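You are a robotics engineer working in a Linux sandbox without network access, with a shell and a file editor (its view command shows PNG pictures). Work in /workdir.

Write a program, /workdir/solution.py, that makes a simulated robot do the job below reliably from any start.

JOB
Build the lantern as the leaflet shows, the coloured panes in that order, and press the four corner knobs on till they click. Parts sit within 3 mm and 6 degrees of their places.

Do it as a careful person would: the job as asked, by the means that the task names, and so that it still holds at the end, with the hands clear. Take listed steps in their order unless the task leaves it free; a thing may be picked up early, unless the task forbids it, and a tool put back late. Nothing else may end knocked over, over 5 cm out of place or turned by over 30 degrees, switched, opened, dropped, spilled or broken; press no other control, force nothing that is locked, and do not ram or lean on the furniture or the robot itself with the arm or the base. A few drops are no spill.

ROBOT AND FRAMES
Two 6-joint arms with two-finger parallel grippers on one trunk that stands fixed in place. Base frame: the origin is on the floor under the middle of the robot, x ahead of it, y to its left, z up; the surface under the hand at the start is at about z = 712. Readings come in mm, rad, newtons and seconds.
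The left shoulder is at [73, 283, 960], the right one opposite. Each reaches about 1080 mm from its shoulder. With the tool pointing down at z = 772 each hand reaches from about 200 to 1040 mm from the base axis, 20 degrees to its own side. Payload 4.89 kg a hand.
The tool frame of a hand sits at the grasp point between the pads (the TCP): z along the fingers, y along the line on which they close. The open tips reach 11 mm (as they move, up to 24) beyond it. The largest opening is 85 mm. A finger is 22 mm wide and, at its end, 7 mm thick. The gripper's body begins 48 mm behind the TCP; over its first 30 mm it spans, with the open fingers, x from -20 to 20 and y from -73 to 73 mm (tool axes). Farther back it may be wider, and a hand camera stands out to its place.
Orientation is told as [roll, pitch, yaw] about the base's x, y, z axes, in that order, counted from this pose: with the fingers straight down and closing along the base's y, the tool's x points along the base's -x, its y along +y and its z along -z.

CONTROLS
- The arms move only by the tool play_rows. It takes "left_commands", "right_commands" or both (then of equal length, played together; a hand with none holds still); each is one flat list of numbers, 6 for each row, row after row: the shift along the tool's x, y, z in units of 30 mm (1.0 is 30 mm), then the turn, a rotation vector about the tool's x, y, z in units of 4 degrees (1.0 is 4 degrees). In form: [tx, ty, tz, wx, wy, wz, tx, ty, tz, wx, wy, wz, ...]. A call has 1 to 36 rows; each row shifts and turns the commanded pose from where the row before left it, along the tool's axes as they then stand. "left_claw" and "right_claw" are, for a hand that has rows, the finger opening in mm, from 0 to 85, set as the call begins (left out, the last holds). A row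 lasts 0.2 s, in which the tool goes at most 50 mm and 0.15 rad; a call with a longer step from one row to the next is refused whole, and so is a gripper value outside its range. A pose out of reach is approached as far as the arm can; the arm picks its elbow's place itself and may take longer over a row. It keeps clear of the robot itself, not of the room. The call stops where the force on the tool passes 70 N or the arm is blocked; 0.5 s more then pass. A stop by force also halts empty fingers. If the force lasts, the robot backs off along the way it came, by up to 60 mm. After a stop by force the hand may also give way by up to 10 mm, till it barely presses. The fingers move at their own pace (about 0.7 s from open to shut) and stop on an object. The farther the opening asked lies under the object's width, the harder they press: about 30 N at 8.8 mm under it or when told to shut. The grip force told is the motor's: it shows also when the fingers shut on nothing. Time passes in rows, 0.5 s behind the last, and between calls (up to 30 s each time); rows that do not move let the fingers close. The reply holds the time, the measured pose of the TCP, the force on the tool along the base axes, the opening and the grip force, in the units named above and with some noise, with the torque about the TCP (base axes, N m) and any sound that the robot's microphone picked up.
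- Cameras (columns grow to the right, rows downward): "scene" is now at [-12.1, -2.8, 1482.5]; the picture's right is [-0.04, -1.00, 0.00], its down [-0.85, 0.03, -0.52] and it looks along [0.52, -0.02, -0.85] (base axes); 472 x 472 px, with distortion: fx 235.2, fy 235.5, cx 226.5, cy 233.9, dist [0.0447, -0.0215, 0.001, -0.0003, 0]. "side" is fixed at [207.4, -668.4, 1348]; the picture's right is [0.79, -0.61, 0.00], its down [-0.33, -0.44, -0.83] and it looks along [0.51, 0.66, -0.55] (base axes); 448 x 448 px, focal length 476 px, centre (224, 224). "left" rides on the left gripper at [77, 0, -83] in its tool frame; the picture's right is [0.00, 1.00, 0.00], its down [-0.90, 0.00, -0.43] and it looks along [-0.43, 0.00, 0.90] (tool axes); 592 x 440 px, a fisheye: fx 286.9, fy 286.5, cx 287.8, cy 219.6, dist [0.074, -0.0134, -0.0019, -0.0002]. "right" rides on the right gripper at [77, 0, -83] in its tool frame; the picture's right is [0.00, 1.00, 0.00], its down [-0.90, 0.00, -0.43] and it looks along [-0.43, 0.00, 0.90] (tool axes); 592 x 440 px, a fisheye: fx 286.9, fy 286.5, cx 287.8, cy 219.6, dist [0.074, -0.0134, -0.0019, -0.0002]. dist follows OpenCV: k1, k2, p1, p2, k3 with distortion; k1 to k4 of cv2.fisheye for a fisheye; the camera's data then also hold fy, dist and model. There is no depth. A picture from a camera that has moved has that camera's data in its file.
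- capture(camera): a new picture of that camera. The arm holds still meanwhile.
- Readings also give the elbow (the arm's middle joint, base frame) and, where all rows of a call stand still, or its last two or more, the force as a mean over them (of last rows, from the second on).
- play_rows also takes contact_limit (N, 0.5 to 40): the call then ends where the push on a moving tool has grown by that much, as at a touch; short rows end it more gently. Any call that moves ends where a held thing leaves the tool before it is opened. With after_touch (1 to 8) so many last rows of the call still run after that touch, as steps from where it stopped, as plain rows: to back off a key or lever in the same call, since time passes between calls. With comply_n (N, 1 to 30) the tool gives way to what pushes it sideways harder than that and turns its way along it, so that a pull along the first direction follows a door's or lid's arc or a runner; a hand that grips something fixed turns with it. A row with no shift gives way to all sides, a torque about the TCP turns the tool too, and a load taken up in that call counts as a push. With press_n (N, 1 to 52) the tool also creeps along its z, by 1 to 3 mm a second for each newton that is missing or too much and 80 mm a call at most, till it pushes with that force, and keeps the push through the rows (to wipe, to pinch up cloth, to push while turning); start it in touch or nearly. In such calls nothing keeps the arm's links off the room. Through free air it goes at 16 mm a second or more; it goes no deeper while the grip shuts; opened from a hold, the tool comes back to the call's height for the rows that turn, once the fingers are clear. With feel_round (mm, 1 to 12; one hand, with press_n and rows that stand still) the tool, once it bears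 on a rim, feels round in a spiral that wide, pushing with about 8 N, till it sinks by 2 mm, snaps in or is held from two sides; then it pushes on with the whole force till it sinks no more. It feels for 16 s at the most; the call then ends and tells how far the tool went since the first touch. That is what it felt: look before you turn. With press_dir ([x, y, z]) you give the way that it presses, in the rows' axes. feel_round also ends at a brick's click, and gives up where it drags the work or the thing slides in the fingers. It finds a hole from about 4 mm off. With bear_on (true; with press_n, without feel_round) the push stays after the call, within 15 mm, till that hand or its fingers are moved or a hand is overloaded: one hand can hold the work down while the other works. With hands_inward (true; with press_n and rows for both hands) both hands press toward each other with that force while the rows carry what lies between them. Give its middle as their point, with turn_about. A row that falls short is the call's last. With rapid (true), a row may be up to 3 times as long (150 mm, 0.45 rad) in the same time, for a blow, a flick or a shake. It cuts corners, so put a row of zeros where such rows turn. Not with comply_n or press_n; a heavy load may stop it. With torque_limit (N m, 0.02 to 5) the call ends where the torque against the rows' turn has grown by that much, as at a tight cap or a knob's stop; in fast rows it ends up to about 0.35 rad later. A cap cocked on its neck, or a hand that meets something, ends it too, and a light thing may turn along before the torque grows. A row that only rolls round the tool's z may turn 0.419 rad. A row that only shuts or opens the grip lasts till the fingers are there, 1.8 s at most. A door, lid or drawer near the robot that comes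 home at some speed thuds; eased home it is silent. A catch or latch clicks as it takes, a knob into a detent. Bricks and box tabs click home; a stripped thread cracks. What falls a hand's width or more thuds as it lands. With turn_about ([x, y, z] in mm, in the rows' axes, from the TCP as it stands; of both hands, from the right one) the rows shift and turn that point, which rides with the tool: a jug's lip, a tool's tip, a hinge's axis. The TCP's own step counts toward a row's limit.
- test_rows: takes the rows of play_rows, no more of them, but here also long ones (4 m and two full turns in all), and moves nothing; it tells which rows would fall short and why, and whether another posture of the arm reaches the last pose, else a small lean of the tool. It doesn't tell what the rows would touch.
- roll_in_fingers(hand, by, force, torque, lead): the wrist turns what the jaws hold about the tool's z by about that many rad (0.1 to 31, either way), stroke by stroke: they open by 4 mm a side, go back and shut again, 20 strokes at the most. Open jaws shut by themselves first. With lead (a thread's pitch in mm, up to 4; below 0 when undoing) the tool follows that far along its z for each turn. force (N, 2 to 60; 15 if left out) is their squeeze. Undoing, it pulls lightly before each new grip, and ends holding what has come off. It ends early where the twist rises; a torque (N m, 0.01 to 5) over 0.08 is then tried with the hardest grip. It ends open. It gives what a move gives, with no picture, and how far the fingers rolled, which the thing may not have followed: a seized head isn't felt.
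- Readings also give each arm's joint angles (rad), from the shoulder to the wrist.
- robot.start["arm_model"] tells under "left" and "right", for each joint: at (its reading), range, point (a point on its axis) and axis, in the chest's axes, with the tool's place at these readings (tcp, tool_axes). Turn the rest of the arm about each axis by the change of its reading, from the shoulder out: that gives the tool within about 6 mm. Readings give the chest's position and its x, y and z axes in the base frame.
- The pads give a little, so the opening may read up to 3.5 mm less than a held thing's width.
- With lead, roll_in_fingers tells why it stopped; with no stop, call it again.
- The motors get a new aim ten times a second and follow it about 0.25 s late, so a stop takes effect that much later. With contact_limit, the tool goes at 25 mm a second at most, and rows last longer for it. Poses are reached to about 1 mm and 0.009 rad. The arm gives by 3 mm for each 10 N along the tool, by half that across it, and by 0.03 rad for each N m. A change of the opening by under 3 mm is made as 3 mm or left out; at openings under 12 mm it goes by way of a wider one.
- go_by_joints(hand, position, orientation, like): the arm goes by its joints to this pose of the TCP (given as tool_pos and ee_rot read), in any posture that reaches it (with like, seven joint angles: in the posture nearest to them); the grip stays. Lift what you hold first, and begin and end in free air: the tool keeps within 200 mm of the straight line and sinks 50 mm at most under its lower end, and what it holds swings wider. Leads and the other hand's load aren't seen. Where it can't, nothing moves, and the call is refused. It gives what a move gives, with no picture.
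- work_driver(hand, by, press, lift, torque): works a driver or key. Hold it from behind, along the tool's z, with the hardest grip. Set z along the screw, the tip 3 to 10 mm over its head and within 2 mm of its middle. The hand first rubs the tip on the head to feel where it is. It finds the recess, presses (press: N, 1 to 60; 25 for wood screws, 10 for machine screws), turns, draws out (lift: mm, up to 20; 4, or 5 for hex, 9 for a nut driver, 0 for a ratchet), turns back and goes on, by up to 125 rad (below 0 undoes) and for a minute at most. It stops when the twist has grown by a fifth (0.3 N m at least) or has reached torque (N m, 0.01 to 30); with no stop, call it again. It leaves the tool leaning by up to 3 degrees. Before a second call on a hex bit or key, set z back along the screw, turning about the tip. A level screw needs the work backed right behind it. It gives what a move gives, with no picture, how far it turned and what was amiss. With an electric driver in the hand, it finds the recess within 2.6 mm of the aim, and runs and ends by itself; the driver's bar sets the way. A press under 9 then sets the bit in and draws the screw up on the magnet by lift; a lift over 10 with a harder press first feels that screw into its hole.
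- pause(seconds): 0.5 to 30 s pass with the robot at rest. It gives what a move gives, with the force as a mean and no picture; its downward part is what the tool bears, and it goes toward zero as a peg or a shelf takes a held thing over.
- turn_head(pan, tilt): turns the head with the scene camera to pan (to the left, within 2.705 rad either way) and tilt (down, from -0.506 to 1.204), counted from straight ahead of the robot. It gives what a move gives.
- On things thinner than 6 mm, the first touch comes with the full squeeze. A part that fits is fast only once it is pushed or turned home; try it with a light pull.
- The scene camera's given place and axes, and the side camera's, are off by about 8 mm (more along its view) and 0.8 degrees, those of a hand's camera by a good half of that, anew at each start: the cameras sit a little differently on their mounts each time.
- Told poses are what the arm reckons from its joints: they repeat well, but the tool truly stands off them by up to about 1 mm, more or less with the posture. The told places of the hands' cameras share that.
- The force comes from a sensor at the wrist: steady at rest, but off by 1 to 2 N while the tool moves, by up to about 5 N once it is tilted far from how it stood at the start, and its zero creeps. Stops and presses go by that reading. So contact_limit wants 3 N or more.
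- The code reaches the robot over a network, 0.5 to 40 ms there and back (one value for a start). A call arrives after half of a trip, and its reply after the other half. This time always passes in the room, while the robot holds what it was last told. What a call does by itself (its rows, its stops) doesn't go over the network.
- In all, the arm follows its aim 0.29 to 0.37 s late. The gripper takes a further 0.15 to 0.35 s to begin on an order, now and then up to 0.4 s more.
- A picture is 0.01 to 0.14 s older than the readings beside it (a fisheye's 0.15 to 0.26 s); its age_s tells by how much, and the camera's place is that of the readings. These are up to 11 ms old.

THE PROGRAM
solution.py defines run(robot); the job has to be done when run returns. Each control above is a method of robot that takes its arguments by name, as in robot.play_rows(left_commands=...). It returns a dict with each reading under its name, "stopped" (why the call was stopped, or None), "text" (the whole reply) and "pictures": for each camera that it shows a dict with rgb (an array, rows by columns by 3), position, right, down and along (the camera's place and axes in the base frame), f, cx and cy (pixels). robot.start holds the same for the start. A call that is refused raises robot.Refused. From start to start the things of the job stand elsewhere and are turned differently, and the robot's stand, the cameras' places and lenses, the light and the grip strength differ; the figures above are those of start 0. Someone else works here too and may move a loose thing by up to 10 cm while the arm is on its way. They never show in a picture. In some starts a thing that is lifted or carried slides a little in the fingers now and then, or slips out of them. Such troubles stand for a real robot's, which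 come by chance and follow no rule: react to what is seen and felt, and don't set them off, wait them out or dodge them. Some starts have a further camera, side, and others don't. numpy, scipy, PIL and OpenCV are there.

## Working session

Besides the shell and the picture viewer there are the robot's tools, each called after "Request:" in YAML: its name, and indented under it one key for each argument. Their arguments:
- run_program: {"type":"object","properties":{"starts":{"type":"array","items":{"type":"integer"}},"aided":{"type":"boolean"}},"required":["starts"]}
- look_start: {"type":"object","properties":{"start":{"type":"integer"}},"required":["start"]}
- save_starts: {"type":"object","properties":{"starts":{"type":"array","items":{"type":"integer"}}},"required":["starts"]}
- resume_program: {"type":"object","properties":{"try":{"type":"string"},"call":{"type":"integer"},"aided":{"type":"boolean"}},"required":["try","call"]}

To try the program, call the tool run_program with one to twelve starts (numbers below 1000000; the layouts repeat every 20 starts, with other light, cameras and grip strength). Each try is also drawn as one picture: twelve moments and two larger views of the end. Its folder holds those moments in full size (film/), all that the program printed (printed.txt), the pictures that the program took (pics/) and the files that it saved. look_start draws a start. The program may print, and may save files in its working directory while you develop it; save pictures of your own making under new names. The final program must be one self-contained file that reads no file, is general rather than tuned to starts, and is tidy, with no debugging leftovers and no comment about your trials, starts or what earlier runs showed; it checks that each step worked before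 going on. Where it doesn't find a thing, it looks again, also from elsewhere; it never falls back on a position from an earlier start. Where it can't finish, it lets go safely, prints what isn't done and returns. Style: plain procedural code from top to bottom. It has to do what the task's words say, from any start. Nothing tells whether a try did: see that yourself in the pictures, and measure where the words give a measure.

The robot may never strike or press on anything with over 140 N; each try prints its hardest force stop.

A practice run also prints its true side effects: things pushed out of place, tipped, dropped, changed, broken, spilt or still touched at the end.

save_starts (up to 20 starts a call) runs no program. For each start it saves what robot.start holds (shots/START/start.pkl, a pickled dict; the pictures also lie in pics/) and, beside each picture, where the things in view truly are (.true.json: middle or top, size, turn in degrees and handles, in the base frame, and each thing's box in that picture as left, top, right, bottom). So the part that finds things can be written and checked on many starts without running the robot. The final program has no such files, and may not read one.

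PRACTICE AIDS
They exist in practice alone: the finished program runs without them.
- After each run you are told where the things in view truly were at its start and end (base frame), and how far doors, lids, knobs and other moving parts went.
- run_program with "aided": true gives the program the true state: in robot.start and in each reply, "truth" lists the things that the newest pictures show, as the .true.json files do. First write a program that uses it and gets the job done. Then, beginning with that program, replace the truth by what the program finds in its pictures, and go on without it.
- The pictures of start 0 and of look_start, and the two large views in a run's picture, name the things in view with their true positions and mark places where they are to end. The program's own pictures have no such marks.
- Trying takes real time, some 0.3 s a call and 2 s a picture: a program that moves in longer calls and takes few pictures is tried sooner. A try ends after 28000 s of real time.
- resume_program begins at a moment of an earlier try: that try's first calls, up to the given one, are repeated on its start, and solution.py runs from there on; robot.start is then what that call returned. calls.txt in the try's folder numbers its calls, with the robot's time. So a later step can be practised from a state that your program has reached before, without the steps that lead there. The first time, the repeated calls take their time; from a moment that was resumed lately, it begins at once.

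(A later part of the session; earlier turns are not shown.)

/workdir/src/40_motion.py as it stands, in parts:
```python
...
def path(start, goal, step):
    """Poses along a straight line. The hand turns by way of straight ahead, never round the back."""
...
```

```bash
cd /workdir && cat src/80_steps.py && sed -n 1,535p src/70_handle.py
```

```text
# ---------------------------------------------------------------- the leaflet's steps

PANE_SIDES = {"blue pane": 0, "green pane": -90, "yellow pane": 180, "red pane": 90}
FRAME_TOP = POST_HEIGHT + FRAME_HEIGHT


def vacant(seats, name):
    taken = [part.pose for part in built_parts() if part.name == name]
    return [seat for seat in seats if all(apart(the("base").pose @ seat, place) > 20 for place in taken)]


def read_grooves(posts):
    """A close look at some posts from three sides, to see which way their grooves face."""
    posts = [post for post in posts if not post.studied]
    if not posts:
        return
    middle = np.mean([post.pose[:3, 3] for post in posts], axis=0) + (0, 0, 50)
    hand = nearest_hand(middle)
    views = [view for yaw in (60, 0, -60) if (view := look_at(hand, middle, yaw, 880, 12, yaw, 24))]
    for i, view in enumerate(views): keep(f'groove{i}', view)
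    for post in 2 * posts if views else ():
        post.studied = measure_loose(views, post, 5) and turn_to_grooves(views, post)


def next_post(posts):
    """Pairs posts and corners so that all can be reached with the grooves facing inwards; far corners go first."""
    read_grooves(posts)
    for post in posts:
        read_grooves([post])
    seats = vacant([pose((x, y, 0), 90 * quarter) for quarter, (x, y) in enumerate(CORNERS)], "post")
    plans = [[plan(post, [the("base").pose @ seat]) for seat in seats] for post in posts]
    costs = np.array([[option.cost if option else 1e3 for option in row] for row in plans])
    pairs = zip(*linear_sum_assignment(costs))
    _, _, post, seat = min((costs[i, j] == 1e3, 0.1 * posts[i].pose[0, 3] - seats[j][0, 3], i, j) for i, j in pairs)
    return posts[post], [seats[seat]]


def next_knob(knobs):
    """The knob farthest from the robot, while there are still most corners to choose from."""
    corners = vacant([pose((x, y, FRAME_TOP)) for x, y in CORNERS], "knob")
    seats = [seat for corner in corners for seat in turns_of(corner, ALL_ROUND)]
    return max(knobs, key=lambda knob: knob.pose[0, 3]), seats


def only(seat, turns):
    return lambda parts: (parts[0], turns_of(seat, turns))


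def build():
    for _ in CORNERS:
        install("post", next_post)
    mark('posts')
    install("light", only(pose((0, 0, -4)), ALL_ROUND))
    mark('light')
    for name, side in PANE_SIDES.items():
        install(name, only(pose(yaw=side) @ pose((0, CORNER, 0)), HALVES))
    mark('panes')
    install("frame", only(pose((0, 0, POST_HEIGHT)), QUARTERS))
    mark('frame')
    for _ in CORNERS:
        install("knob", next_knob)
    mark('knobs')
    install("roof", only(pose((0, 0, FRAME_TOP)), QUARTERS))
    mark('roof')


def look_over():
    """A last look at the lantern from both sides. A part that fails to show where it should counts as not built in."""
    middle, parts = carry(the("base").pose, (0, 0, 80)), built_parts()
    scores = [[] for _ in parts]
    for hand, yaw in zip(HANDS, (-50, 50)):
        if view := look_at(hand, middle, yaw, 930, 15, yaw, 24):
            measure_fixture(view, the("base"))
            for part, seen in zip(parts, scores):
                if len(outline(view, part, world.parts)[0]) > 60:
                    seen.append(match([view], part, world.parts))
    note('final', [(part.name[:4], np.round(seen, 2).tolist()) for part, seen in zip(parts, scores)])
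    for part, seen in zip(parts, scores):
        part.built = max(seen, default=1.0) > 0.2


def clear_hands():
    """Sets down what is still held and takes both hands out to the sides."""
    world.bumps = 0
    for part in filter(None, map(held_by, HANDS)):
        put_aside(part, part.grasp)
    for hand in HANDS if parts_named("base") else ():
        park(hand)


def run(robot):
    begin(robot)
    try:
        survey()
        mark('survey')
        build()
        look_over()
    except (Unfinished, robot.Refused) as reason:
        print("Stopped:", reason)
        note('UNFINISHED', reason)
    try:
        clear_hands()
    except (Unfinished, robot.Refused) as reason:
        print("The hands are not clear:", reason)
    left_over = Counter(KIT) - Counter(part.name for part in built_parts())
    if left_over:
        print("Not built in:", ", ".join(f"{count} x {name}" for name, count in left_over.items()))
    else:
        print("The lantern is built.")
# ---------------------------------------------------------------- measuring

def measure_loose(views, part, reach, any_way_up=False):
    """Measures a part that is not yet built in; tells whether it is really there.

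    It is taken to have stayed about where it was, unless the pictures clearly show otherwise.
    """
    starts = similar_poses(part) + (fallen_poses(part.kind, centre_of(part)[:3, 3]) if any_way_up else [])
    stayed = refine(views, part) + 0.08, part.pose
    moved = home_in(views, part, starts, reach), part.pose
    score, part.pose = max(stayed, moved, key=lambda result: result[0])
    note(' loose', part.name, [stayed[0], moved[0]], P(part.pose), tilt_of(part.pose))
    return score > 0.38 or match(views, part, world.parts) > 0.6


def measure_held(view, part, grasp):
    """Measures how a part sits in the fingers now; tells whether it is still there.

    It is taken to have slid towards the tips at most, unless the picture clearly shows more.
    """
    before, pivot = part.pose, grasp.centre
    give = np.array({"light": (0.7, 0.5, 0.7, 2, 2, 0.1), "knob": (0.3, 0.3, 0.6, 0.7, 0.7, 0.1),
                     "roof": (0.7, 0.5, 0.7, 1.5, 1.5, 3)}.get(part.kind, (0.5, 0.3, 0.6, 0.4, 0.4, 0.4)))
    twists = spread_of(12 if part.kind == "roof" else 0, 2)
    starts = turns_of(before, twists) + turns_of(grasp.first, twists)
    slid = (0,), (0,), 1, 0
    swung = spread_of(4, 1), spread_of(15, 1.5), 3, 0.25 if part.kind == "knob" else 0.08
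    results = []
    for across, swings, slack, handicap in (slid, swung):
        slides = shifts(across, (0,), np.arange(-3, 22, slack / 2))
        moves = np.array([slide @ pose(pitch=swing) for slide in slides for swing in swings])
        best_pose([view], part, starts, pivot @ moves @ inverse(pivot))
        distance = np.linalg.norm(step_between(before @ pivot, part.pose @ pivot)[:3])
        unmoved = distance < 1.8 and part.kind != "roof" and slack == 1
        fit([view], [loose([part], slack * give, before if unmoved else None, pivot)], spans=(4, 3, 2, 2, 2))
        results.append((match([view], part) - handicap, part.pose))
    score, part.pose = max(results, key=lambda result: result[0])
    score *= min(1.0, tint_share([view], part) / 0.4)
    if score < 0.2:
        part.pose = before
    note(' held', part.name, round(score, 2), [r[0] for r in results], D(inverse(grasp.tool) @ pivot, part.pose @ pivot))
    return width_of(grasp.hand) > grasp.grip.shut + (0.7 if score < 0.4 else 0.3)


def measure_fixture(view, fixture):
    """Measures an empty holder, or the base and all that is built on it in one."""
    before = fixture.pose
    if fixture.built:
        parts, level = built_parts(), at_height(upright(before), BOARD_Z + BASE_HEIGHT - 0.5)
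    else:
        parts, level = [fixture], None
        best_pose([view], fixture, [before], shifts(spread_of(4, 1), spread_of(4, 1)), world.parts)
    fit([view], [loose(parts, (1.0, 1.0, 0.7, 0.15, 0.15, 0.4), level)], world.parts, spans=(4, 3, 2, 2))
    note(' lantern', D(before, parts[0].pose), P(parts[0].pose), [round(match([view], part, world.parts), 2) for part in parts])


# ---------------------------------------------------------------- taking a part

def nudge(hand, x=0.0, y=0.0, z=0.0, step=5.0, **options):
    return move(hand, shifted(world.aim[hand], x, y, z), step, **options)


def line_up(hand, goal, **options):
    """Moves to a pose and takes out what is left sideways, in the whole millimetres that the arm can do."""
    if not move(hand, goal, 5, **options):
        return False
    miss = np.round(goal[:2, 3] - tool_of(hand)[:2, 3])
    return not miss.any() or nudge(hand, *miss)


def hover_over(part, goals):
    """Brings a hand above a part, measures the part from there and returns a grasp that suits it, or None."""
    for _ in range(3):
        grasp, planned_for = plan(part, goals), part.pose
        if grasp is None:
            return None
        note('take', part.name, grasp.hand, round(grasp.cost, 1), P(resting(part) @ grasp.tool @ TOOL_DOWN), '->', P(goals[grasp.goal] @ grasp.tool @ TOOL_DOWN))
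        call_up(grasp.hand)
        if not travel(grasp.hand, raised(resting(part) @ grasp.tool, 65), grasp.grip.opening):
            return None
        grasp.views, fallen = [look(grasp.hand)], has_fallen(part)
        keep(part.name + '_h', grasp.views[0])
        there = measure_loose(grasp.views, part, 8, part.kind == "knob" and not part.studied)
        if not there or has_fallen(part) != fallen:
            return None
        change = step_between(planned_for, part.pose)
        if np.linalg.norm(change[:3]) < 8 and np.linalg.norm(change[3:]) < np.radians(8):
            return grasp
    return None


def straddle(hand, tool):
    """Gets the wide open fingers round a pane that is hardly narrower than they are apart.

    One finger goes down beside it first and pushes it along, while the other comes down over the far edge.
    """
    finger = pose(carry(tool, (0, 42.6, fingertip(85))), yaw_of(tool))

    def stance(aside, lean, up):
        return finger @ pose((0, aside, up), roll=-lean) @ inverse(finger) @ tool

    move(hand, stance(3, 6, 6), 3)
    move(hand, stance(3, 6, -4), 0.8, contact_limit=4)
    floor = carry(tool_of(hand), (0, 42.6, fingertip(85)))[2] - finger[2, 3]
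    note('  straddle', floor, force_on(hand))
    for aside, lean in ((-2, 6), (-3, 3), (-4, 1), (-5, 0)):
        move(hand, stance(aside, lean, floor + 0.7), 1, contact_limit=20)
        note('  straddle', D(tool, tool_of(hand)), force_on(hand))
    nudge(hand, z=-2, step=0.5, contact_limit=10)
    note('  straddle', D(tool, tool_of(hand)), force_on(hand))


def take(part, goals):
    """Picks a part up in a way that suits one of the goals; returns the grasp, or None if it was not taken."""
    grasp = hover_over(part, goals)
    if grasp is None:
        return None
    hand, grip = grasp.hand, grasp.grip
    barely_fits = grip.width == grip.opening
    move(hand, raised(resting(part) @ grasp.tool, 62))
    if move(hand, raised(resting(part) @ grasp.tool, 14 if barely_fits else 12), 5, rest=1, contact_limit=8):
        views = grasp.views + [look(hand)]
        keep(part.name + '_g', views[1])
        if (evidence(views[1:], part) > 0.15 and measure_loose(views, part, 3)) or has_fallen(part):
            tool = resting(part) @ grasp.tool
            if barely_fits:
                straddle(hand, tool)
            else:
                line_up(hand, raised(tool, 6))
                if not move(hand, raised(world.aim[hand], tool[2, 3] - world.aim[hand][2, 3]), 2, contact_limit=6):
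                    nudge(hand, z=1)
            x, _, z = carry(inverse(tool_of(hand)), tool[:3, 3])
            width = set_claw(hand, grip.shut, 4)
            note(' gripped', width, world.reply[hand + "_finger_force"], force_on(hand), x, z)
            if abs(width - grip.width + 0.5) < 2.5:
                grasp.origin, grasp.holder = resting(part), part.holder
                if part.holder and part.kind != "frame":
                    part.holder.pose = at_height(grasp.origin, part.holder.pose[2, 3])
                grasp.first = pose((x, 0, z)) @ inverse(grasp.tool)
                part.hand, part.holder, part.pose, part.grasp = hand, None, grasp.first, grasp
                nudge(hand, z=26, step=4)
                return grasp
            set_claw(hand, grip.opening)
    move(hand, raised(world.aim[hand], 65), 20)
    return None


# ---------------------------------------------------------------- placing a part

# How far above its seat a part begins to enter, and how far off it may be there.
SEATS = {"post": (TENON, 0.5), "light": (4, 1.2), "pane": (POST_HEIGHT, 0.6), "frame": (16, 1.8), "knob": (7, 0.7),
         "roof": (PLUG, 1.0), "rack": (18, 0.7)}


def offset_from(goal, part):
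    """How far a held part is from a goal, along the axes of the base frame."""
    return (tool_of(part.hand) @ part.pose)[:3, 3] - goal[:3, 3]


def bring_over(part, grasp, fixture, seat, entry):
    """Carries a part to just above its seat, measuring both on the way; tells whether it is still held."""
    hand = grasp.hand
    travel(hand, shifted(fixture.pose @ seat @ grasp.tool, z=entry + 34))
    for height in (entry + 14, entry + 4):
        view = look(hand)
        there = measure_held(view, part, grasp)
        keep(part.name + '_a', view)
        if not there:
            return False
        measure_fixture(view, fixture)
        move(hand, shifted(fixture.pose @ seat @ inverse(part.pose), z=height), 5, rest=1, contact_limit=6)
    return True


def feel_in(part, goal, entry, play, tries):
    """Lowers a held part until it has entered its seat, trying the likeliest places round the measured one."""
    hand = part.hand
    errors = np.array(block(spread_of(3.5, 0.14), spread_of(3.5, 0.14), (0,)))
    along, across = (errors @ tool_of(hand)[:3, :2]).T
    errors, steps = errors[:, :2], np.array(block(range(-5, 6), range(-5, 6), (0,)))[:, :2]
    belief = np.exp(-(along / 0.7) ** 2 - (across / 0.5) ** 2)
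    belief += 0.04 * np.exp(-(along / 2.0) ** 2 - (across / 1.2) ** 2)

    def fits(place):
        return np.exp(-(np.abs(errors - place).max(axis=1) / (play + 0.15)) ** 3)

    move(hand, shifted(goal @ inverse(part.pose), z=entry + 2.5), 5, contact_limit=6)
    for _ in range(tries):
        here = offset_from(goal, part)
        step = max(steps, key=lambda step: belief @ fits(here[:2] + step))
        if step.any():
            nudge(hand, *step)
        nudge(hand, z=entry - 5 - here[2], step=0.8, contact_limit=5)
        if entry - 3.5 < offset_from(goal, part)[2] < entry - 0.8:
            note('  half', offset_from(goal, part) - (0, 0, entry))
            nudge(hand, z=entry - 5 - offset_from(goal, part)[2], step=0.8, contact_limit=9)
        reached = offset_from(goal, part)
        note('  probe', step, reached - (0, 0, entry), force_on(hand), D(goal, tool_of(hand) @ part.pose)[3:])
        if reached[2] < entry - 3.2:
            return True
        belief *= 1 - 0.95 * fits(reached[:2])
        nudge(hand, z=3)
    return False


def slide_home(part, goal):
    """Lowers a part that has entered its seat until it bears; where it binds, the hand gives way sideways."""
    hand = part.hand
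    for limit in (8, 10, 14, 18):
        if offset_from(goal, part)[2] > 6:
            nudge(hand, z=4 - offset_from(goal, part)[2], step=3, contact_limit=limit)
        nudge(hand, z=-offset_from(goal, part)[2] - 3.5, step=1, contact_limit=limit - 4)
        note(' seated', offset_from(goal, part), force_on(hand))
        if offset_from(goal, part)[2] < {"pane": 7, "knob": 4.2}.get(part.kind, 2.2):
            return True
        push = force_on(hand)[:2]
        nudge(hand, *np.sign(push) * (np.abs(push) > 2.5), z=1)
    return False


def let_go(part, grasp, lost=False):
    """Opens the hand and draws it back. A part that was lost is expected on the ground below."""
    part.pose, part.hand = tool_of(grasp.hand) @ part.pose, None
    if lost:
        part.pose = shifted(part.pose, z=-gap_under(part.kind, part.pose))
    set_claw(grasp.hand, grasp.grip.opening)
    nudge(grasp.hand, z=50, step=15, rest=1)


def insert(part, grasp, fixture, seat):
    """Brings a held part into its seat on the base or in a holder and lets go; tells whether it got there.

    The hand keeps a part that will not go in.
    """
    entry, play = SEATS[part.kind if fixture.built else fixture.kind]
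    for tries in (5, 16):
        if not bring_over(part, grasp, fixture, seat, entry):
            note('LOST', part.name, width_of(grasp.hand))
            let_go(part, grasp, lost=True)
            return False
        goal = fixture.pose @ seat
        if feel_in(part, goal, entry, play, tries) and (slide_home(part, goal) or not fixture.built):
            let_go(part, grasp)
            return True
        nudge(grasp.hand, z=entry + 10 - offset_from(goal, part)[2], step=4)
    return False


def set_down(part, grasp, goal):
    """Lowers a held part onto a place until it touches, and lets go; of a post by degrees, or it would topple."""
    hand = grasp.hand
    travel(hand, shifted(goal @ grasp.tool, z=20))
    held = measure_held(look(hand), part, grasp)
    if held:
        move(hand, shifted(goal @ inverse(part.pose), z=12), 5, contact_limit=4)
        nudge(hand, z=-26, step=1.2, contact_limit=4)
        for slack in (-5, -2, 1.2) if part.kind == "post" else ():
            set_claw(hand, grasp.grip.width + slack)
    note('  down', offset_from(goal, part), force_on(grasp.hand), tilt_of(tool_of(hand) @ part.pose))
    let_go(part, grasp, lost=not held)


# ---------------------------------------------------------------- parts that have fallen or stand badly

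def clear_places(part, attitude):
    """Poses just above the board where a part has room in an attitude, turned any way; roomy and handy ones first."""
    heights = height_maps(part)[1]
    rings = [np.array(circle(radius, 1, count=40)) for radius in range(1, 100, 7)]
    spots = carry(world.board, block(range(-115, 60, 25), range(-325, 326, 25), (0,)))
    rooms = np.array([7 * sum(itertools.takewhile(bool, (headroom(heights, spot + ring) > 0 for ring in rings)))
                      for spot in spots])
    chosen = []
    for index in np.argsort(0.12 * np.hypot(spots[:, 0] - 540, spots[:, 1]) - rooms, kind="stable"):
        if rooms[index] > 20 and all(np.linalg.norm(spots[index] - other) > 60 for other in chosen):
            chosen.append(spots[index])
    places = [rested(part.kind, spot, pose(yaw=heading) @ attitude)
              for spot in chosen[:6] for heading in range(0, 360, 30)]
    outlines = [carry(place, part_points(part.kind)) for place in places]
    return [shifted(place, z=7) for place, points in zip(places, outlines)
            if headroom(heights, points) > -1 and inside_board(points).min() > 5]


def tipped_to(part, angle):
    """A part's attitude after it is tipped the shortest way to an angle from upright."""
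    heading = np.degrees(np.arctan2(part.pose[1, 2], part.pose[0, 2]))
    return pose(pitch=angle - tilt_of(part.pose)) @ pose(yaw=-heading) @ part.pose


def move_to(part, places):
    """Takes a part and sets it down at one of some places."""
    if grasp := take(part, places):
        set_down(part, grasp, places[grasp.goal])


def relay(part, places, goals):
    """Carries a part to one of some places from which it can go on to one of its goals; tells whether there is one."""
    ways = pickups(part)
    for place in places if ways else ():
        if plan(part, [place], ways):
            known, part.pose = part.pose, shifted(place, z=-7)
            onward = plan(part, goals)
            part.pose = known
            if onward:
                note('relay', part.name, P(place))
                move_to(part, [place])
                return True
    return False


def small_parts():
    return [part for part in world.parts if part.kind in ("knob", "light", "roof") and not part.built]


def clear_away(part):
    """Moves a part to a clear place just as it lies; tells whether it can be taken there."""
    places = clear_places(part, part.pose)
    if not plan(part, places):
        return False
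    note('room', part.name)
    move_to(part, places)
    look_again(part)
    return True


def make_room(part):
    """Moves a small loose part that lies close beside a part out of the way; tells whether there is one."""
    others = sorted(small_parts(), key=lambda other: apart(other.pose, centre_of(part)))
    return any(other is not part and apart(other.pose, centre_of(part)) < 80 and clear_away(other) for other in others)


def ways_out(points, heights):
    """Level shifts along which nothing is in the way of a part's points, those to the least crowded places first."""
    crowding = cv2.GaussianBlur(np.minimum(heights - TABLE_Z, 110), (0, 0), 15)

    def snags(way):
        return np.sum(under(heights, points + way) > points[:, 2] + 2)

    ways = [way for length in (15, 30, 55) for way in np.array(circle(length, 0, count=16))
            if max(snags(share * way) for share in (0.25, 0.5, 0.75, 1)) <= snags(0) + 0.01 * len(points)]
    return sorted(ways, key=lambda way: under(crowding, points + way).mean() + world.random.normal(0, 2))


def pushing_poses(points, way, heights):
    """Poses of a hand whose shut fingertips stand on the ground just behind a part's points, to push them some way."""
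    ahead, pads = pose(points.mean(axis=0), np.degrees(np.arctan2(way[1], way[0]))), np.vstack(gripper_solids(0)[:2])
    along, aside, _ = carry(inverse(ahead), points).T
    for lane in np.ptp(aside) * np.array([0, 0.15, -0.15]):
        in_lane = np.abs(aside - lane) < 12
        rear = along[in_lane].min()
        highest = 0.75 * points[in_lane & (along < rear + 12), 2].max() + 0.25 * points[:, 2].min()
        for turn, lean in itertools.product(QUARTERS, (0, 15, -15, 30, -30)):
            tips = pose(carry(ahead, (rear - 16, lane, 0)), yaw_of(ahead) + turn, lean)
            tool = tips @ TOOL_DOWN @ pose((0, 0, -fingertip(0)))
            tool = shifted(tool, z=1 - headroom(heights, carry(tool, pads)))
            if carry(tool, pads)[:, 2].min() < highest:
                yield tool


def shove(part):
    """Pushes a part that no grasp reaches towards more room, with the shut fingertips; tells whether it can."""
    maps, all_maps, fist = height_maps(part), height_maps(), hand_points(0)
    points = carry(part.pose, part_points(part.kind))
    for way in ways_out(points, maps[0]):
        stroke = way + 7 * unit(way)
        options = []
        for tool, hand in itertools.product(pushing_poses(points, way, maps[0]), HANDS):
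            cost = effort(hand, tool, fist, all_maps, 50)
            cost += sum(effort(hand, shifted(tool, *share * stroke), fist, maps, 50) for share in (0.3, 0.6, 1))
            if cost < np.inf:
                options.append((cost, hand, tool))
        if options:
            _, hand, tool = min(options, key=lambda option: option[0])
            note('shove', part.name, hand, way, P(tool @ TOOL_DOWN))
            call_up(hand)
            if travel(hand, shifted(tool, z=20), 0):
                nudge(hand, z=-24, step=1.5, contact_limit=4)
                move(hand, shifted(tool_of(hand), z=0.4))
                nudge(hand, *stroke, step=3, contact_limit=10)
                note('  shoved', D(tool, tool_of(hand)), force_on(hand))
                nudge(hand, *-5 * unit(way))
                nudge(hand, z=40, step=10)
                part.pose = shifted(part.pose, *way)
            return True
    return False


def will_be_hemmed_in(part):
    """Whether a hand could hardly get at a part any more beside the finished lantern."""
    known, lantern = world.parts, new_part("frame", shifted(the("base").pose, z=POST_HEIGHT + KNOB[-1][1]))
    world.parts = [other for other in known if other.kind not in ("post", "pane", "frame")] + [lantern]
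    hemmed_in = apart(part.pose, lantern.pose) < 170 and len(pickups(part)) < 6
    world.parts = known
    return hemmed_in


def put_back(part, grasp):
    """Stands a held pane in a free rack, and sets any other part, or a pane that no rack takes, on the board."""
    racks = [grasp.holder] if grasp.holder else free_holders("pane")
    if part.kind == "pane" and racks:
        insert(part, grasp, racks[0], np.eye(4))
    if part.hand:
        put_aside(part, grasp)


def put_aside(part, grasp):
    """Sets a held part down on the board just as it is held."""
    maps, points = height_maps(), hand_points(grasp.grip.opening)
    places = clear_places(part, tool_of(grasp.hand) @ part.pose) + [grasp.origin]
    set_down(part, grasp, min(places, key=lambda place: effort(grasp.hand, place @ grasp.tool, points, maps, 50)))


def right_up(part):
    """Stands a fallen part up, or else lays it where and how that can be done next; tells whether there is a way."""
    if part.kind == "pane":
        seats = turns_of(np.eye(4), HALVES) + turns_of(pose((0, 0, PANE_HEIGHT), roll=180), HALVES)
        choices = list(itertools.product(free_holders("pane"), seats))
        goals = [rack.pose @ seat for rack, seat in choices]
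        if plan(part, goals):
            grasp = take(part, goals)
            if grasp and not insert(part, grasp, *choices[grasp.goal]) and part.hand:
                put_aside(part, grasp)
            return True
    else:
        for angle in {"post": (0,), "roof": (0, 18, 35)}.get(part.kind, (0, 18)):
            goals = clear_places(part, tipped_to(part, angle))
            if plan(part, goals):
                move_to(part, goals)
                return True
    if relay(part, clear_places(part, tipped_to(part, TIPPED[part.kind][0][0])), goals):
        return True
    if relay(part, clear_places(part, part.pose), clear_places(part, tipped_to(part, 86))):
        return True
    note('NOWAY', part.name, P(part.pose))
    return make_room(part) or shove(part)


# ---------------------------------------------------------------- building a part in

def sits_right(hand, part, seat):
    """Whether a part that was let go is seen on its seat, from the hand's place or from two more.

    If it is not, finds out where it is.
    """
    base, let_go_at, views = the("base"), part.pose, []
    middle = carry(base.pose @ seat, np.mean(LOOKS[part.kind].core, axis=0))
    for swing in (None, 60, -60):
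        view = look(hand) if swing is None else look_at(hand, middle, bearing(hand, middle) + swing, 930, ahead=24)
        if view:
            views.append(view)
            if swing is not None:
                measure_fixture(view, base)
            part.pose, part.built = base.pose @ seat, True
            fit([view], [loose([part], (1, 1, 1, 1, 1, 2))], world.parts)
            score, miss = evidence([view], part), step_between(base.pose @ seat, part.pose)
            note(' check', part.name, round(score, 2), D(base.pose @ seat, part.pose))
            keep(part.name + '_c', view)
            part.pose, part.built = base.pose @ seat, score > 0.4 and np.linalg.norm(miss[:3]) < 2.5
            if part.built:
                return True
    part.pose = let_go_at
    if not measure_loose(views, part, 9):
        look_again(part)
    return False


def has_clicked():
    return world.sounds.rfind("snap") > world.sounds.rfind("pop")


def press_knob(knob):
    """Presses a knob down with the shut fingertips, harder and harder; tells whether it clicked."""
    top = carry(knob.pose, (0, 0, KNOB[-1][1]))
    stances = [(hand, pose(top, bearing(hand, top), -lean) @ TOOL_DOWN @ pose((0, 0, -fingertip(0))))
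               for lean in (0, 8, 16) for hand in sorted(HANDS, key=lambda hand: apart(world.aim[hand], knob.pose))]
    hand, tool = min(stances, key=lambda stance: max(MAX_STRETCH, stretch(stance[0], shifted(stance[1], z=25))))
    call_up(hand)
    for _ in range(2):
        if travel(hand, shifted(tool, z=25), 0):
            line_up(hand, shifted(tool, z=7), rest=2, contact_limit=8)
            nudge(hand, z=-12, step=1, contact_limit=4)
            for force in (12, 20, 28, 36, 44, 52):
                nudge(hand, rest=5, press_n=force, press_dir=(-tool[2, :3]).tolist())
                note('  press', force, tool_of(hand)[:3, 3] - tool[:3, 3], force_on(hand))
                if has_clicked():
                    break
            nudge(hand, z=25, step=8)
        if has_clicked():
            return True
    return False


def build_in(part, seats):
    """Takes an upright part to one of some seats; tells whether it sits there, or else finds out where it is."""
    goals, world.sounds = [the("base").pose @ seat for seat in seats], ""
    if not plan(part, goals):
        relayed = part.kind != "pane" and relay(part, clear_places(part, tipped_to(part, 0)), goals)
        if relayed or not make_room(part):
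            if world.setbacks and not (relayed or part.holder or part.kind == "post"):
                shove(part)
            look_again(part)
        return False
    grasp = take(part, goals)
    if grasp and insert(part, grasp, the("base"), seats[grasp.goal]):
        part.built = sits_right(grasp.hand, part, seats[grasp.goal]) and (part.kind != "knob" or press_knob(part))
        return part.built
    if part.hand:
        put_back(part, grasp)
    look_again(part)
    return False


def spare_parts(name):
    return [part for part in parts_named(name) if not part.built]


def install(name, choose):
    """Builds in one part of a name; `choose` names a part and its seats, as poses in the frame of the base."""
    for part in filter(will_be_hemmed_in, small_parts() if spare_parts("frame") else ()):
        clear_away(part)
    for attempt in range(20):
        world.setbacks = max(0, attempt - 3)
        if not spare_parts(name):
            search(name)
        if not spare_parts(name):
            raise Unfinished(f"no {name} is to be seen")
        standing = [part for part in spare_parts(name) if not has_fallen(part)]
        fallen = next((part for part in filter(has_fallen, spare_parts(name)) if right_up(part) or not standing), None)
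        if fallen:
            look_again(fallen)
        elif build_in(*choose(standing)):
            return
        note('AGAIN', name)
    raise Unfinished(f"a {name} would not go into its place")
```

```bash
cd /workdir && python3 - <<'E'
import re
for s in (100,101,103,106,108):
    L=[l.split() for l in open(f'runs/034_start{s}/calls.txt')]
    seq=''.join({'play_rows':'.','capture':'C','go_by_joints':'J','pause':'P','turn_head':'H','test_rows':'t'}.get(l[3],'?') for l in L if len(l)>3)
    print(s,L[-1][:3]); print(seq)
E
ls runs/034_start106/pics | head -20; ls runs/034_start106/film
```

```text
100 ['451', '738.4', 's']
.C.C.C.C..C.C.C.C.C..C.C.C.C.C..C.C.C.C..C.C.C.C..C........C.C......C..C..C........C.C........C...C..C........C.C.......C...C..C........C.C........C...C..C........C.C.......C..C..C......C.C........C...C..C......C.C.......C...C..C......C.C.......C.C..C......C.C.......C....C..C.......C.C.......C..C..C......C.C.......C..........C..C.......C.C......C...........C..C.......C.C.......C..........C..C......C.C.......C...........C..C.......C.C......C..C..C.
101 ['448', '787.2', 's']
.C.C.C.C..C.C.C.C.C..C.C.C.C.C.C.C.C.C..C........C.C......C..C..C........C.C...........C...C..C........C.C.......C..C..C........C.C........C....C..C.......C.C.......C..C..C......C.C.......C...C..C.......C.C........C...C..C.......C.C........C.C..C.......C.C........C...C..C......C.C.......C...C..C......C.C......C..........C..C.......C.C......C........C..C......C.C.......C..........C..C.......C.C............C..........C..C.......C.C.......C..C..C.
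103 ['494', '866.1', 's']
.C.C.C.C..C.C.C.C.C..C.C.C.C.C.C.C.C..C..C.......C.C........C.C..C.......C.C......C...C..C........C.C..........C...C..C.......C.C.................C..C..C.......C.C.......C..C..C.......C.C........C...C..C......C.C........C...C..C......C.C........C.C..C......C.C...........C...C..C.......C.C.......C...C..C.C.C..C..C......C.C......C..........C..C.......C.C......C...........C..C.......C.C.......C.........C..C.......C.C......C........C..C.......C...C.C.C..C.C.C.C...C..C.......C.C.......C..C..C..
106 ['545', '1012.6', 's']
.C.C.C.C..C.C.C.C.C..C.C.C.C.C.C.C.C.C..C........C.C..........C...C..C.......C.C......C...C..C........C.C......C..C..C........C.C.......C...C..C........C.C......C..C.C.C.C.C..C......C.C........C...C..C......C.C..............C....C..C......C.C.......C...C..C.......C.C..........C.....C..C......C.C........C....C..C.....C...C.C....C..C.....C...C.C....C..C.....C...C.C....C..C.....C..C.C.C..C.......C.C.......C..........C..C.......C.C.......C...........C..C.......C.C.......C..........C..C.......C.C.......C.........C..C.......C.C.......C...C...C..
108 ['509', '919.5', 's']
.C.C.C.C..C.C.C.C.C..C.C.C.C.C.C.C.C..C..C.......C.C.......C...C..C........C.C........C...C..C........C.C......C..C..C........C.C............C...C..C........C.C......C..C..C.......C.C........C...C..C.......C.C.......C...C..C.......C.C.......C.C..C......C...C.C.C..C..C............C.C.........C.C.C.C..C......C.C..............C...C..C......C.C.......C....C..C.......C.C......C...........C..C.......C.C.......C...........C..C......C.C......C..........C..C......C.C......C..........C..C......C.C.......C...C...C.
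000_left.json
000_left.png
000_right.json
000_right.png
000_scene.json
000_scene.png
000_side.json
000_side.png
002_left.json
002_left.png
004_right.json
004_right.png
007_left.json
007_left.png
009_right.json
009_right.png
013_right.json
013_right.png
016_right.json
016_right.png
00_0s.png
01_37s.png
02_80s.png
03_119s.png
04_166s.png
05_232s.png
06_295s.png
07_412s.png
08_570s.png
09_787s.png
10_873s.png
11_1013s.png
```

```bash
cd /workdir && cat > /tmp/mont.py <<'E'
import sys,glob,os,cv2,numpy as np
run,a,b,out=sys.argv[1],int(sys.argv[2]),int(sys.argv[3]),sys.argv[4]
cols=int(sys.argv[5]) if len(sys.argv)>5 else 4
fs=[f for f in sorted(glob.glob(f'runs/{run}/pics/*.png')) if a<=int(os.path.basename(f).split('_')[0])<=b]
ims=[]
W=1600//cols; H=int(W*440/592)
for f in fs:
    im=cv2.resize(cv2.imread(f),(W,H),interpolation=cv2.INTER_AREA)
    cv2.putText(im,os.path.basename(f)[:-4],(4,16),0,0.55,(0,255,255),2)
    ims.append(im)
while len(ims)%cols: ims.append(np.zeros_like(ims[0]))
cv2.imwrite(out,np.vstack([np.hstack(ims[i:i+cols]) for i in range(0,len(ims),cols)]))
print(len(fs))
E
ls runs/034_start106/pics/*.png | xargs -n1 basename | tr '\n' ' '; echo; grep -n capture runs/034_start106/calls.txt | awk -F'[: ]' '{printf "%s@%s ", $1,$3}'
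```

```text
000_left.png 000_right.png 000_scene.png 000_side.png 002_left.png 004_right.png 007_left.png 009_right.png 013_right.png 016_right.png 018_right.png 021_right.png 023_right.png 027_left.png 030_left.png 032_left.png 035_left.png 037_left.png 040_left.png 042_left.png 045_left.png 048_left.png 051_left.png 063_left.png 065_left.png 078_left.png 083_left.png 087_left.png 096_left.png 099_left.png 107_left.png 113_right.png 116_right.png 126_right.png 129_right.png 137_right.png 140_left.png 144_left.png 154_left.png 156_left.png 165_left.png 170_right.png 173_right.png 183_right.png 185_right.png 192_right.png 196_right.png 198_right.png 200_right.png 203_right.png 206_right.png 209_right.png 216_right.png 219_right.png 229_right.png 233_right.png 236_right.png 244_right.png 246_right.png 262_right.png 268_left.png 271_left.png 278_left.png 280_left.png 289_left.png 294_right.png 297_right.png 305_right.png 307_right.png 319_right.png 326_left.png 329_left.png 336_left.png 338_left.png 348_left.png 353_right.png 356_right.png 363_left.png 367_left.png 369_left.png 375_right.png 378_right.png 384_left.png 388_left.png 390_left.png 396_right.png 399_right.png 405_left.png 409_left.png 411_left.png 417_right.png 420_right.png 426_left.png 429_left.png 431_left.png 434_left.png 437_left.png 445_left.png 447_left.png 455_left.png 467_right.png 470_right.png 478_right.png 480_right.png 489_right.png 501_left.png 504_left.png 513_left.png 515_left.png 523_left.png 534_right.png 537_right.png 546_right.png 548_right.png 556_right.png 566_right.png 569_right.png 578_right.png 580_right.png 588_right.png 592_left.png 596_right.png 
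2@2.3 4@3.9 6@5.8 8@7.8 11@13.1 13@17.2 15@20.9 17@23.1 19@26.8 22@35.3 24@37.4 26@41.1 28@43.2 30@47.0 32@68.1 34@70.8 36@73.5 38@79.9 41@83.7 50@97.0 52@98.8 63@114.7 67@121.7 70@125.5 78@138.5 80@140.7 87@152.7 91@165.6 94@169.6 103@182.4 105@184.4 112@195.4 115@204.5 118@208.3 127@221.8 129@224.0 137@236.1 141@247.6 144@251.4 153@264.2 155@266.3 162@276.1 165@283.5 167@289.7 169@292.6 171@295.5 173@313.1 176@316.9 183@328.9 185@331.1 194@349.1 198@356.9 201@360.8 208@371.4 210@373.7 225@399.6 230@413.7 233@417.6 240@429.5 242@431.8 250@448.1 254@458.6 257@462.6 265@474.6 267@476.9 278@497.4 284@513.1 287@516.9 294@528.9 296@531.1 305@543.9 310@558.6 313@563.1 319@574.7 323@580.1 325@583.0 330@607.6 333@611.4 339@622.7 343@627.8 345@630.7 350@655.2 353@659.0 359@670.3 363@675.6 365@678.5 370@706.5 373@710.3 379@721.6 382@725.5 384@728.7 386@747.4 389@751.2 397@762.9 399@765.1 407@775.8 418@803.9 421@808.4 429@819.7 431@821.8 439@832.3 451@859.3 454@863.6 462@874.3 464@876.5 472@887.4 483@911.5 486@916.0 494@927.8 496@930.1 504@940.9 514@957.0 517@961.0 525@973.7 527@977.5 535@990.2 539@999.1 543@1007.8 
```

```bash
cd /workdir && python3 /tmp/mont.py 034_start106 353 447 /tmp/m106.png 5
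```

```text
24
```

View /tmp/m106.png

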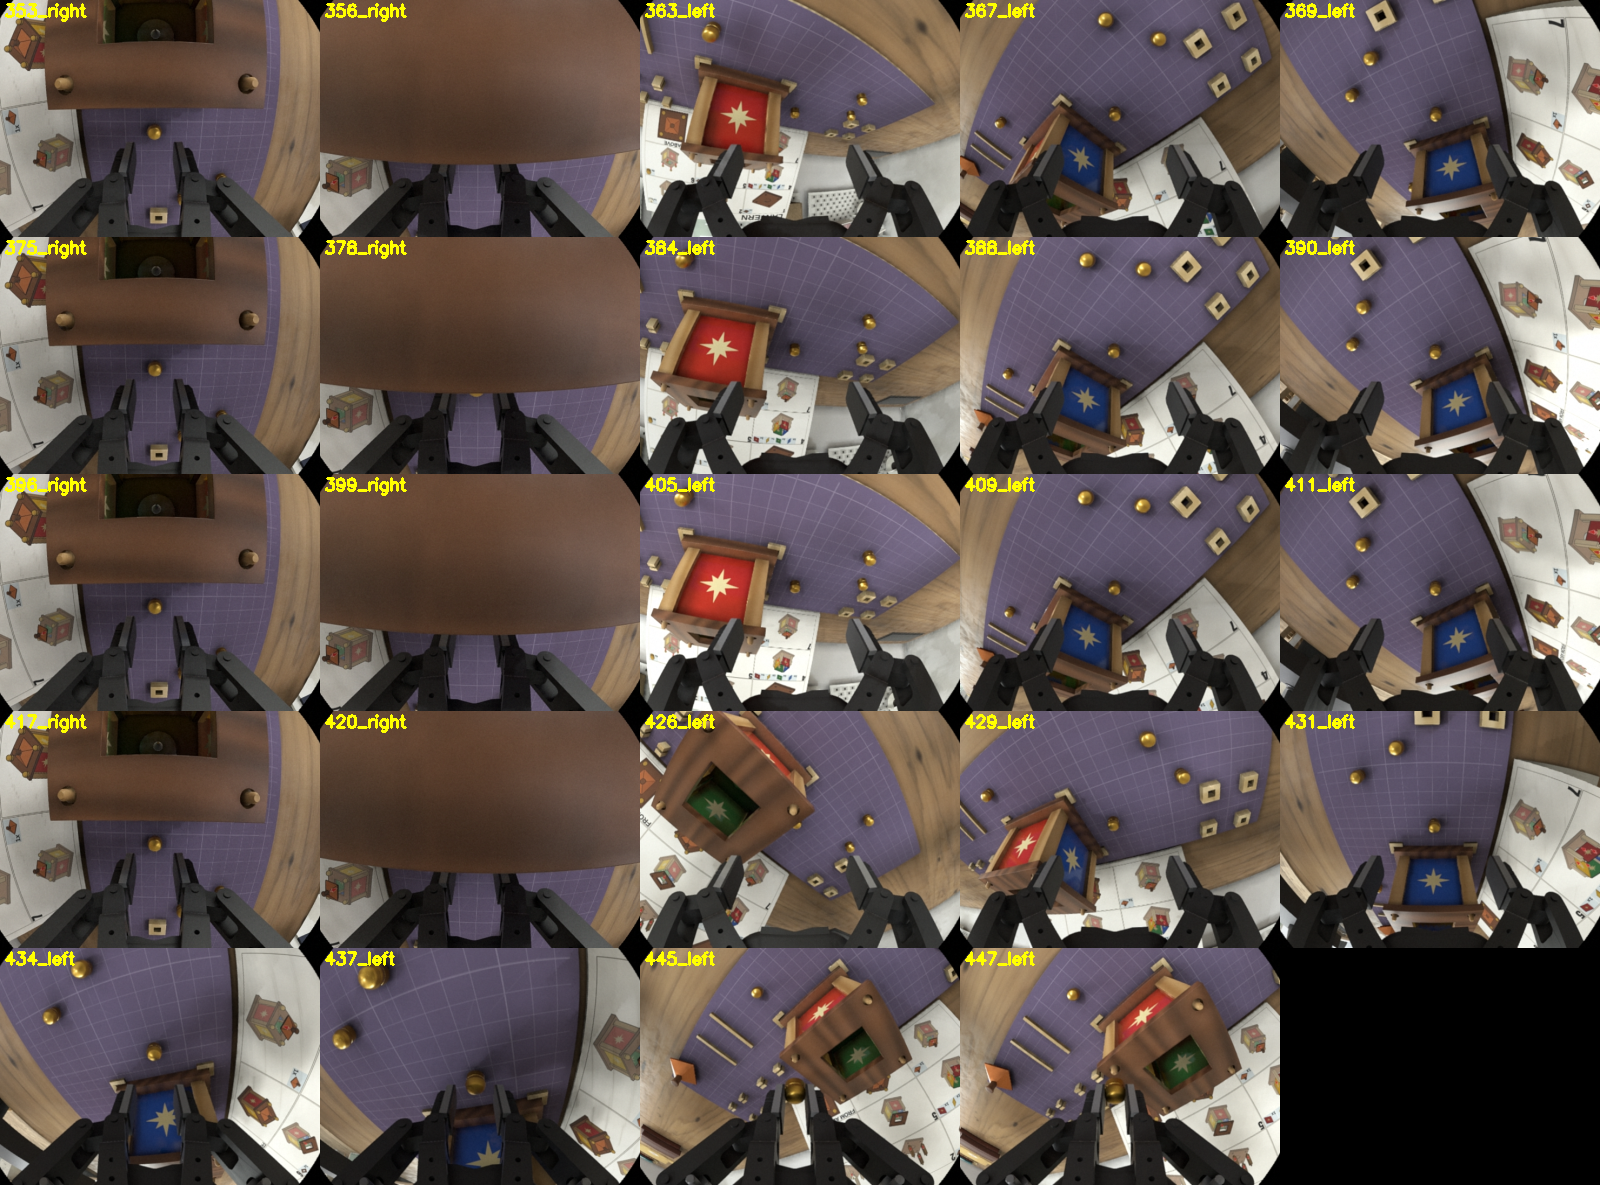

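```bash
cd /workdir && python3 /tmp/mont.py 034_start106 183 216 /tmp/m106b.png 5; ls runs/034_start103/pics/*.png | xargs -n1 basename | tr '\n' ' '; echo; echo; ls runs/034_start108/pics/*.png | xargs -n1 basename | tr '\n' ' '
```

```text
10
000_left.png 000_right.png 000_scene.png 000_side.png 002_left.png 004_right.png 007_left.png 009_right.png 013_right.png 016_right.png 018_right.png 021_right.png 023_right.png 027_left.png 030_left.png 032_left.png 035_left.png 037_left.png 040_left.png 042_left.png 045_left.png 049_right.png 053_right.png 063_right.png 065_right.png 077_right.png 079_right.png 083_right.png 092_right.png 095_right.png 103_right.png 108_right.png 111_right.png 122_right.png 124_right.png 137_right.png 141_left.png 145_left.png 154_left.png 156_left.png 176_left.png 179_right.png 183_right.png 191_right.png 193_right.png 202_right.png 206_right.png 209_right.png 218_right.png 220_right.png 230_right.png 234_right.png 237_right.png 245_right.png 247_right.png 257_right.png 261_right.png 264_right.png 272_right.png 274_right.png 284_right.png 286_right.png 289_right.png 297_right.png 299_right.png 312_right.png 316_right.png 319_right.png 328_right.png 330_right.png 338_right.png 342_left.png 346_left.png 348_left.png 350_left.png 353_left.png 357_left.png 364_left.png 366_left.png 373_left.png 385_right.png 388_right.png 397_right.png 399_right.png 406_right.png 419_right.png 422_right.png 430_right.png 432_right.png 441_right.png 451_right.png 454_right.png 463_right.png 465_right.png 472_right.png 481_right.png 485_right.png 493_right.png 497_right.png 499_right.png 501_right.png 505_left.png 507_right.png 509_left.png 511_right.png 515_right.png 518_right.png 526_right.png 528_right.png 537_right.png 540_left.png 543_right.png 

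000_left.png 000_right.png 000_scene.png 000_side.png 002_left.png 004_right.png 007_left.png 009_right.png 013_right.png 016_right.png 018_right.png 021_right.png 023_right.png 027_left.png 030_left.png 032_left.png 035_left.png 037_left.png 040_left.png 042_left.png 045_left.png 049_right.png 053_right.png 063_right.png 066_right.png 076_right.png 081_left.png 085_left.png 095_left.png 097_left.png 108_left.png 113_left.png 116_left.png 127_left.png 129_left.png 137_left.png 141_left.png 144_left.png 154_left.png 156_left.png 171_left.png 176_right.png 179_right.png 189_right.png 191_right.png 198_right.png 202_right.png 205_right.png 214_right.png 216_right.png 226_right.png 230_right.png 233_right.png 242_right.png 244_right.png 253_right.png 257_right.png 260_right.png 269_right.png 271_right.png 280_right.png 282_right.png 285_right.png 293_right.png 297_right.png 299_right.png 301_right.png 305_right.png 308_right.png 322_right.png 324_right.png 334_right.png 336_right.png 338_right.png 341_right.png 344_right.png 351_right.png 353_right.png 369_right.png 373_right.png 376_right.png 384_right.png 386_right.png 394_right.png 400_left.png 403_left.png 411_left.png 413_left.png 421_left.png 433_right.png 436_right.png 445_right.png 447_right.png 455_right.png 468_right.png 471_right.png 478_right.png 480_right.png 487_right.png 499_right.png 502_right.png 509_right.png 511_right.png 518_right.png 530_right.png 533_right.png 540_right.png 542_right.png 551_right.png 555_left.png 559_right.png 
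```

View /tmp/m106b.png

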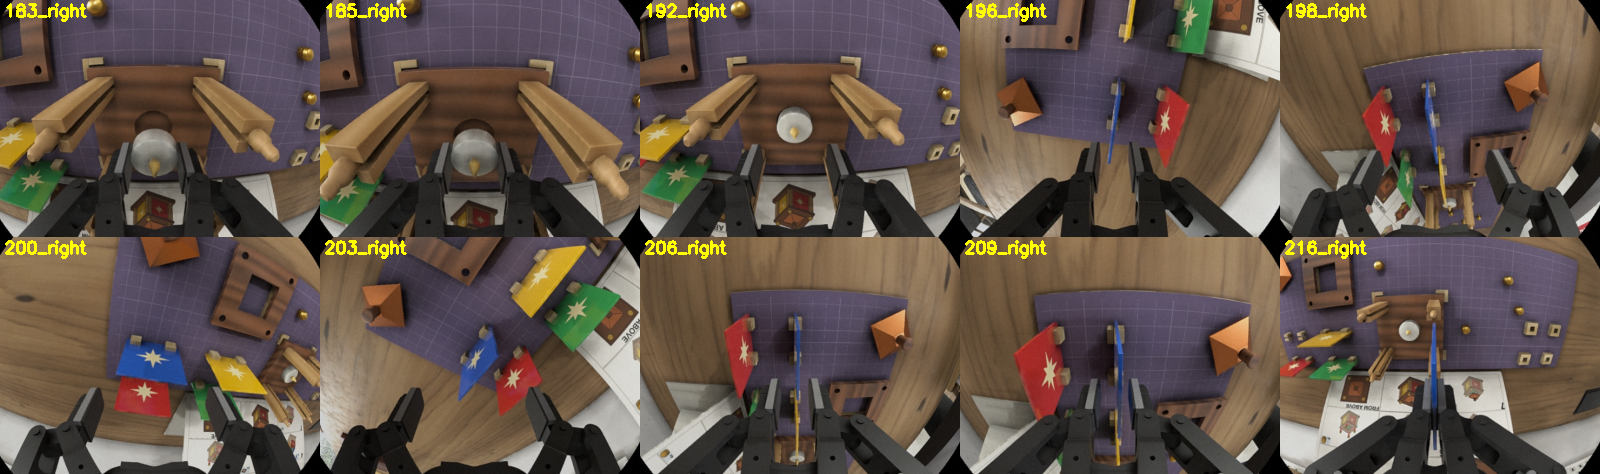

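```bash
cd /workdir && python3 /tmp/mont.py 034_start103 328 357 /tmp/m103a.png 5; python3 /tmp/mont.py 034_start103 481 543 /tmp/m103b.png 5; python3 /tmp/mont.py 034_start108 280 353 /tmp/m108.png 5; python3 -c "
import cv2,numpy as np
cv2.imwrite('/tmp/m103.png',np.vstack([cv2.imread('/tmp/m103a.png'),cv2.imread('/tmp/m103b.png')]))"
```

```text
9
17
18
```

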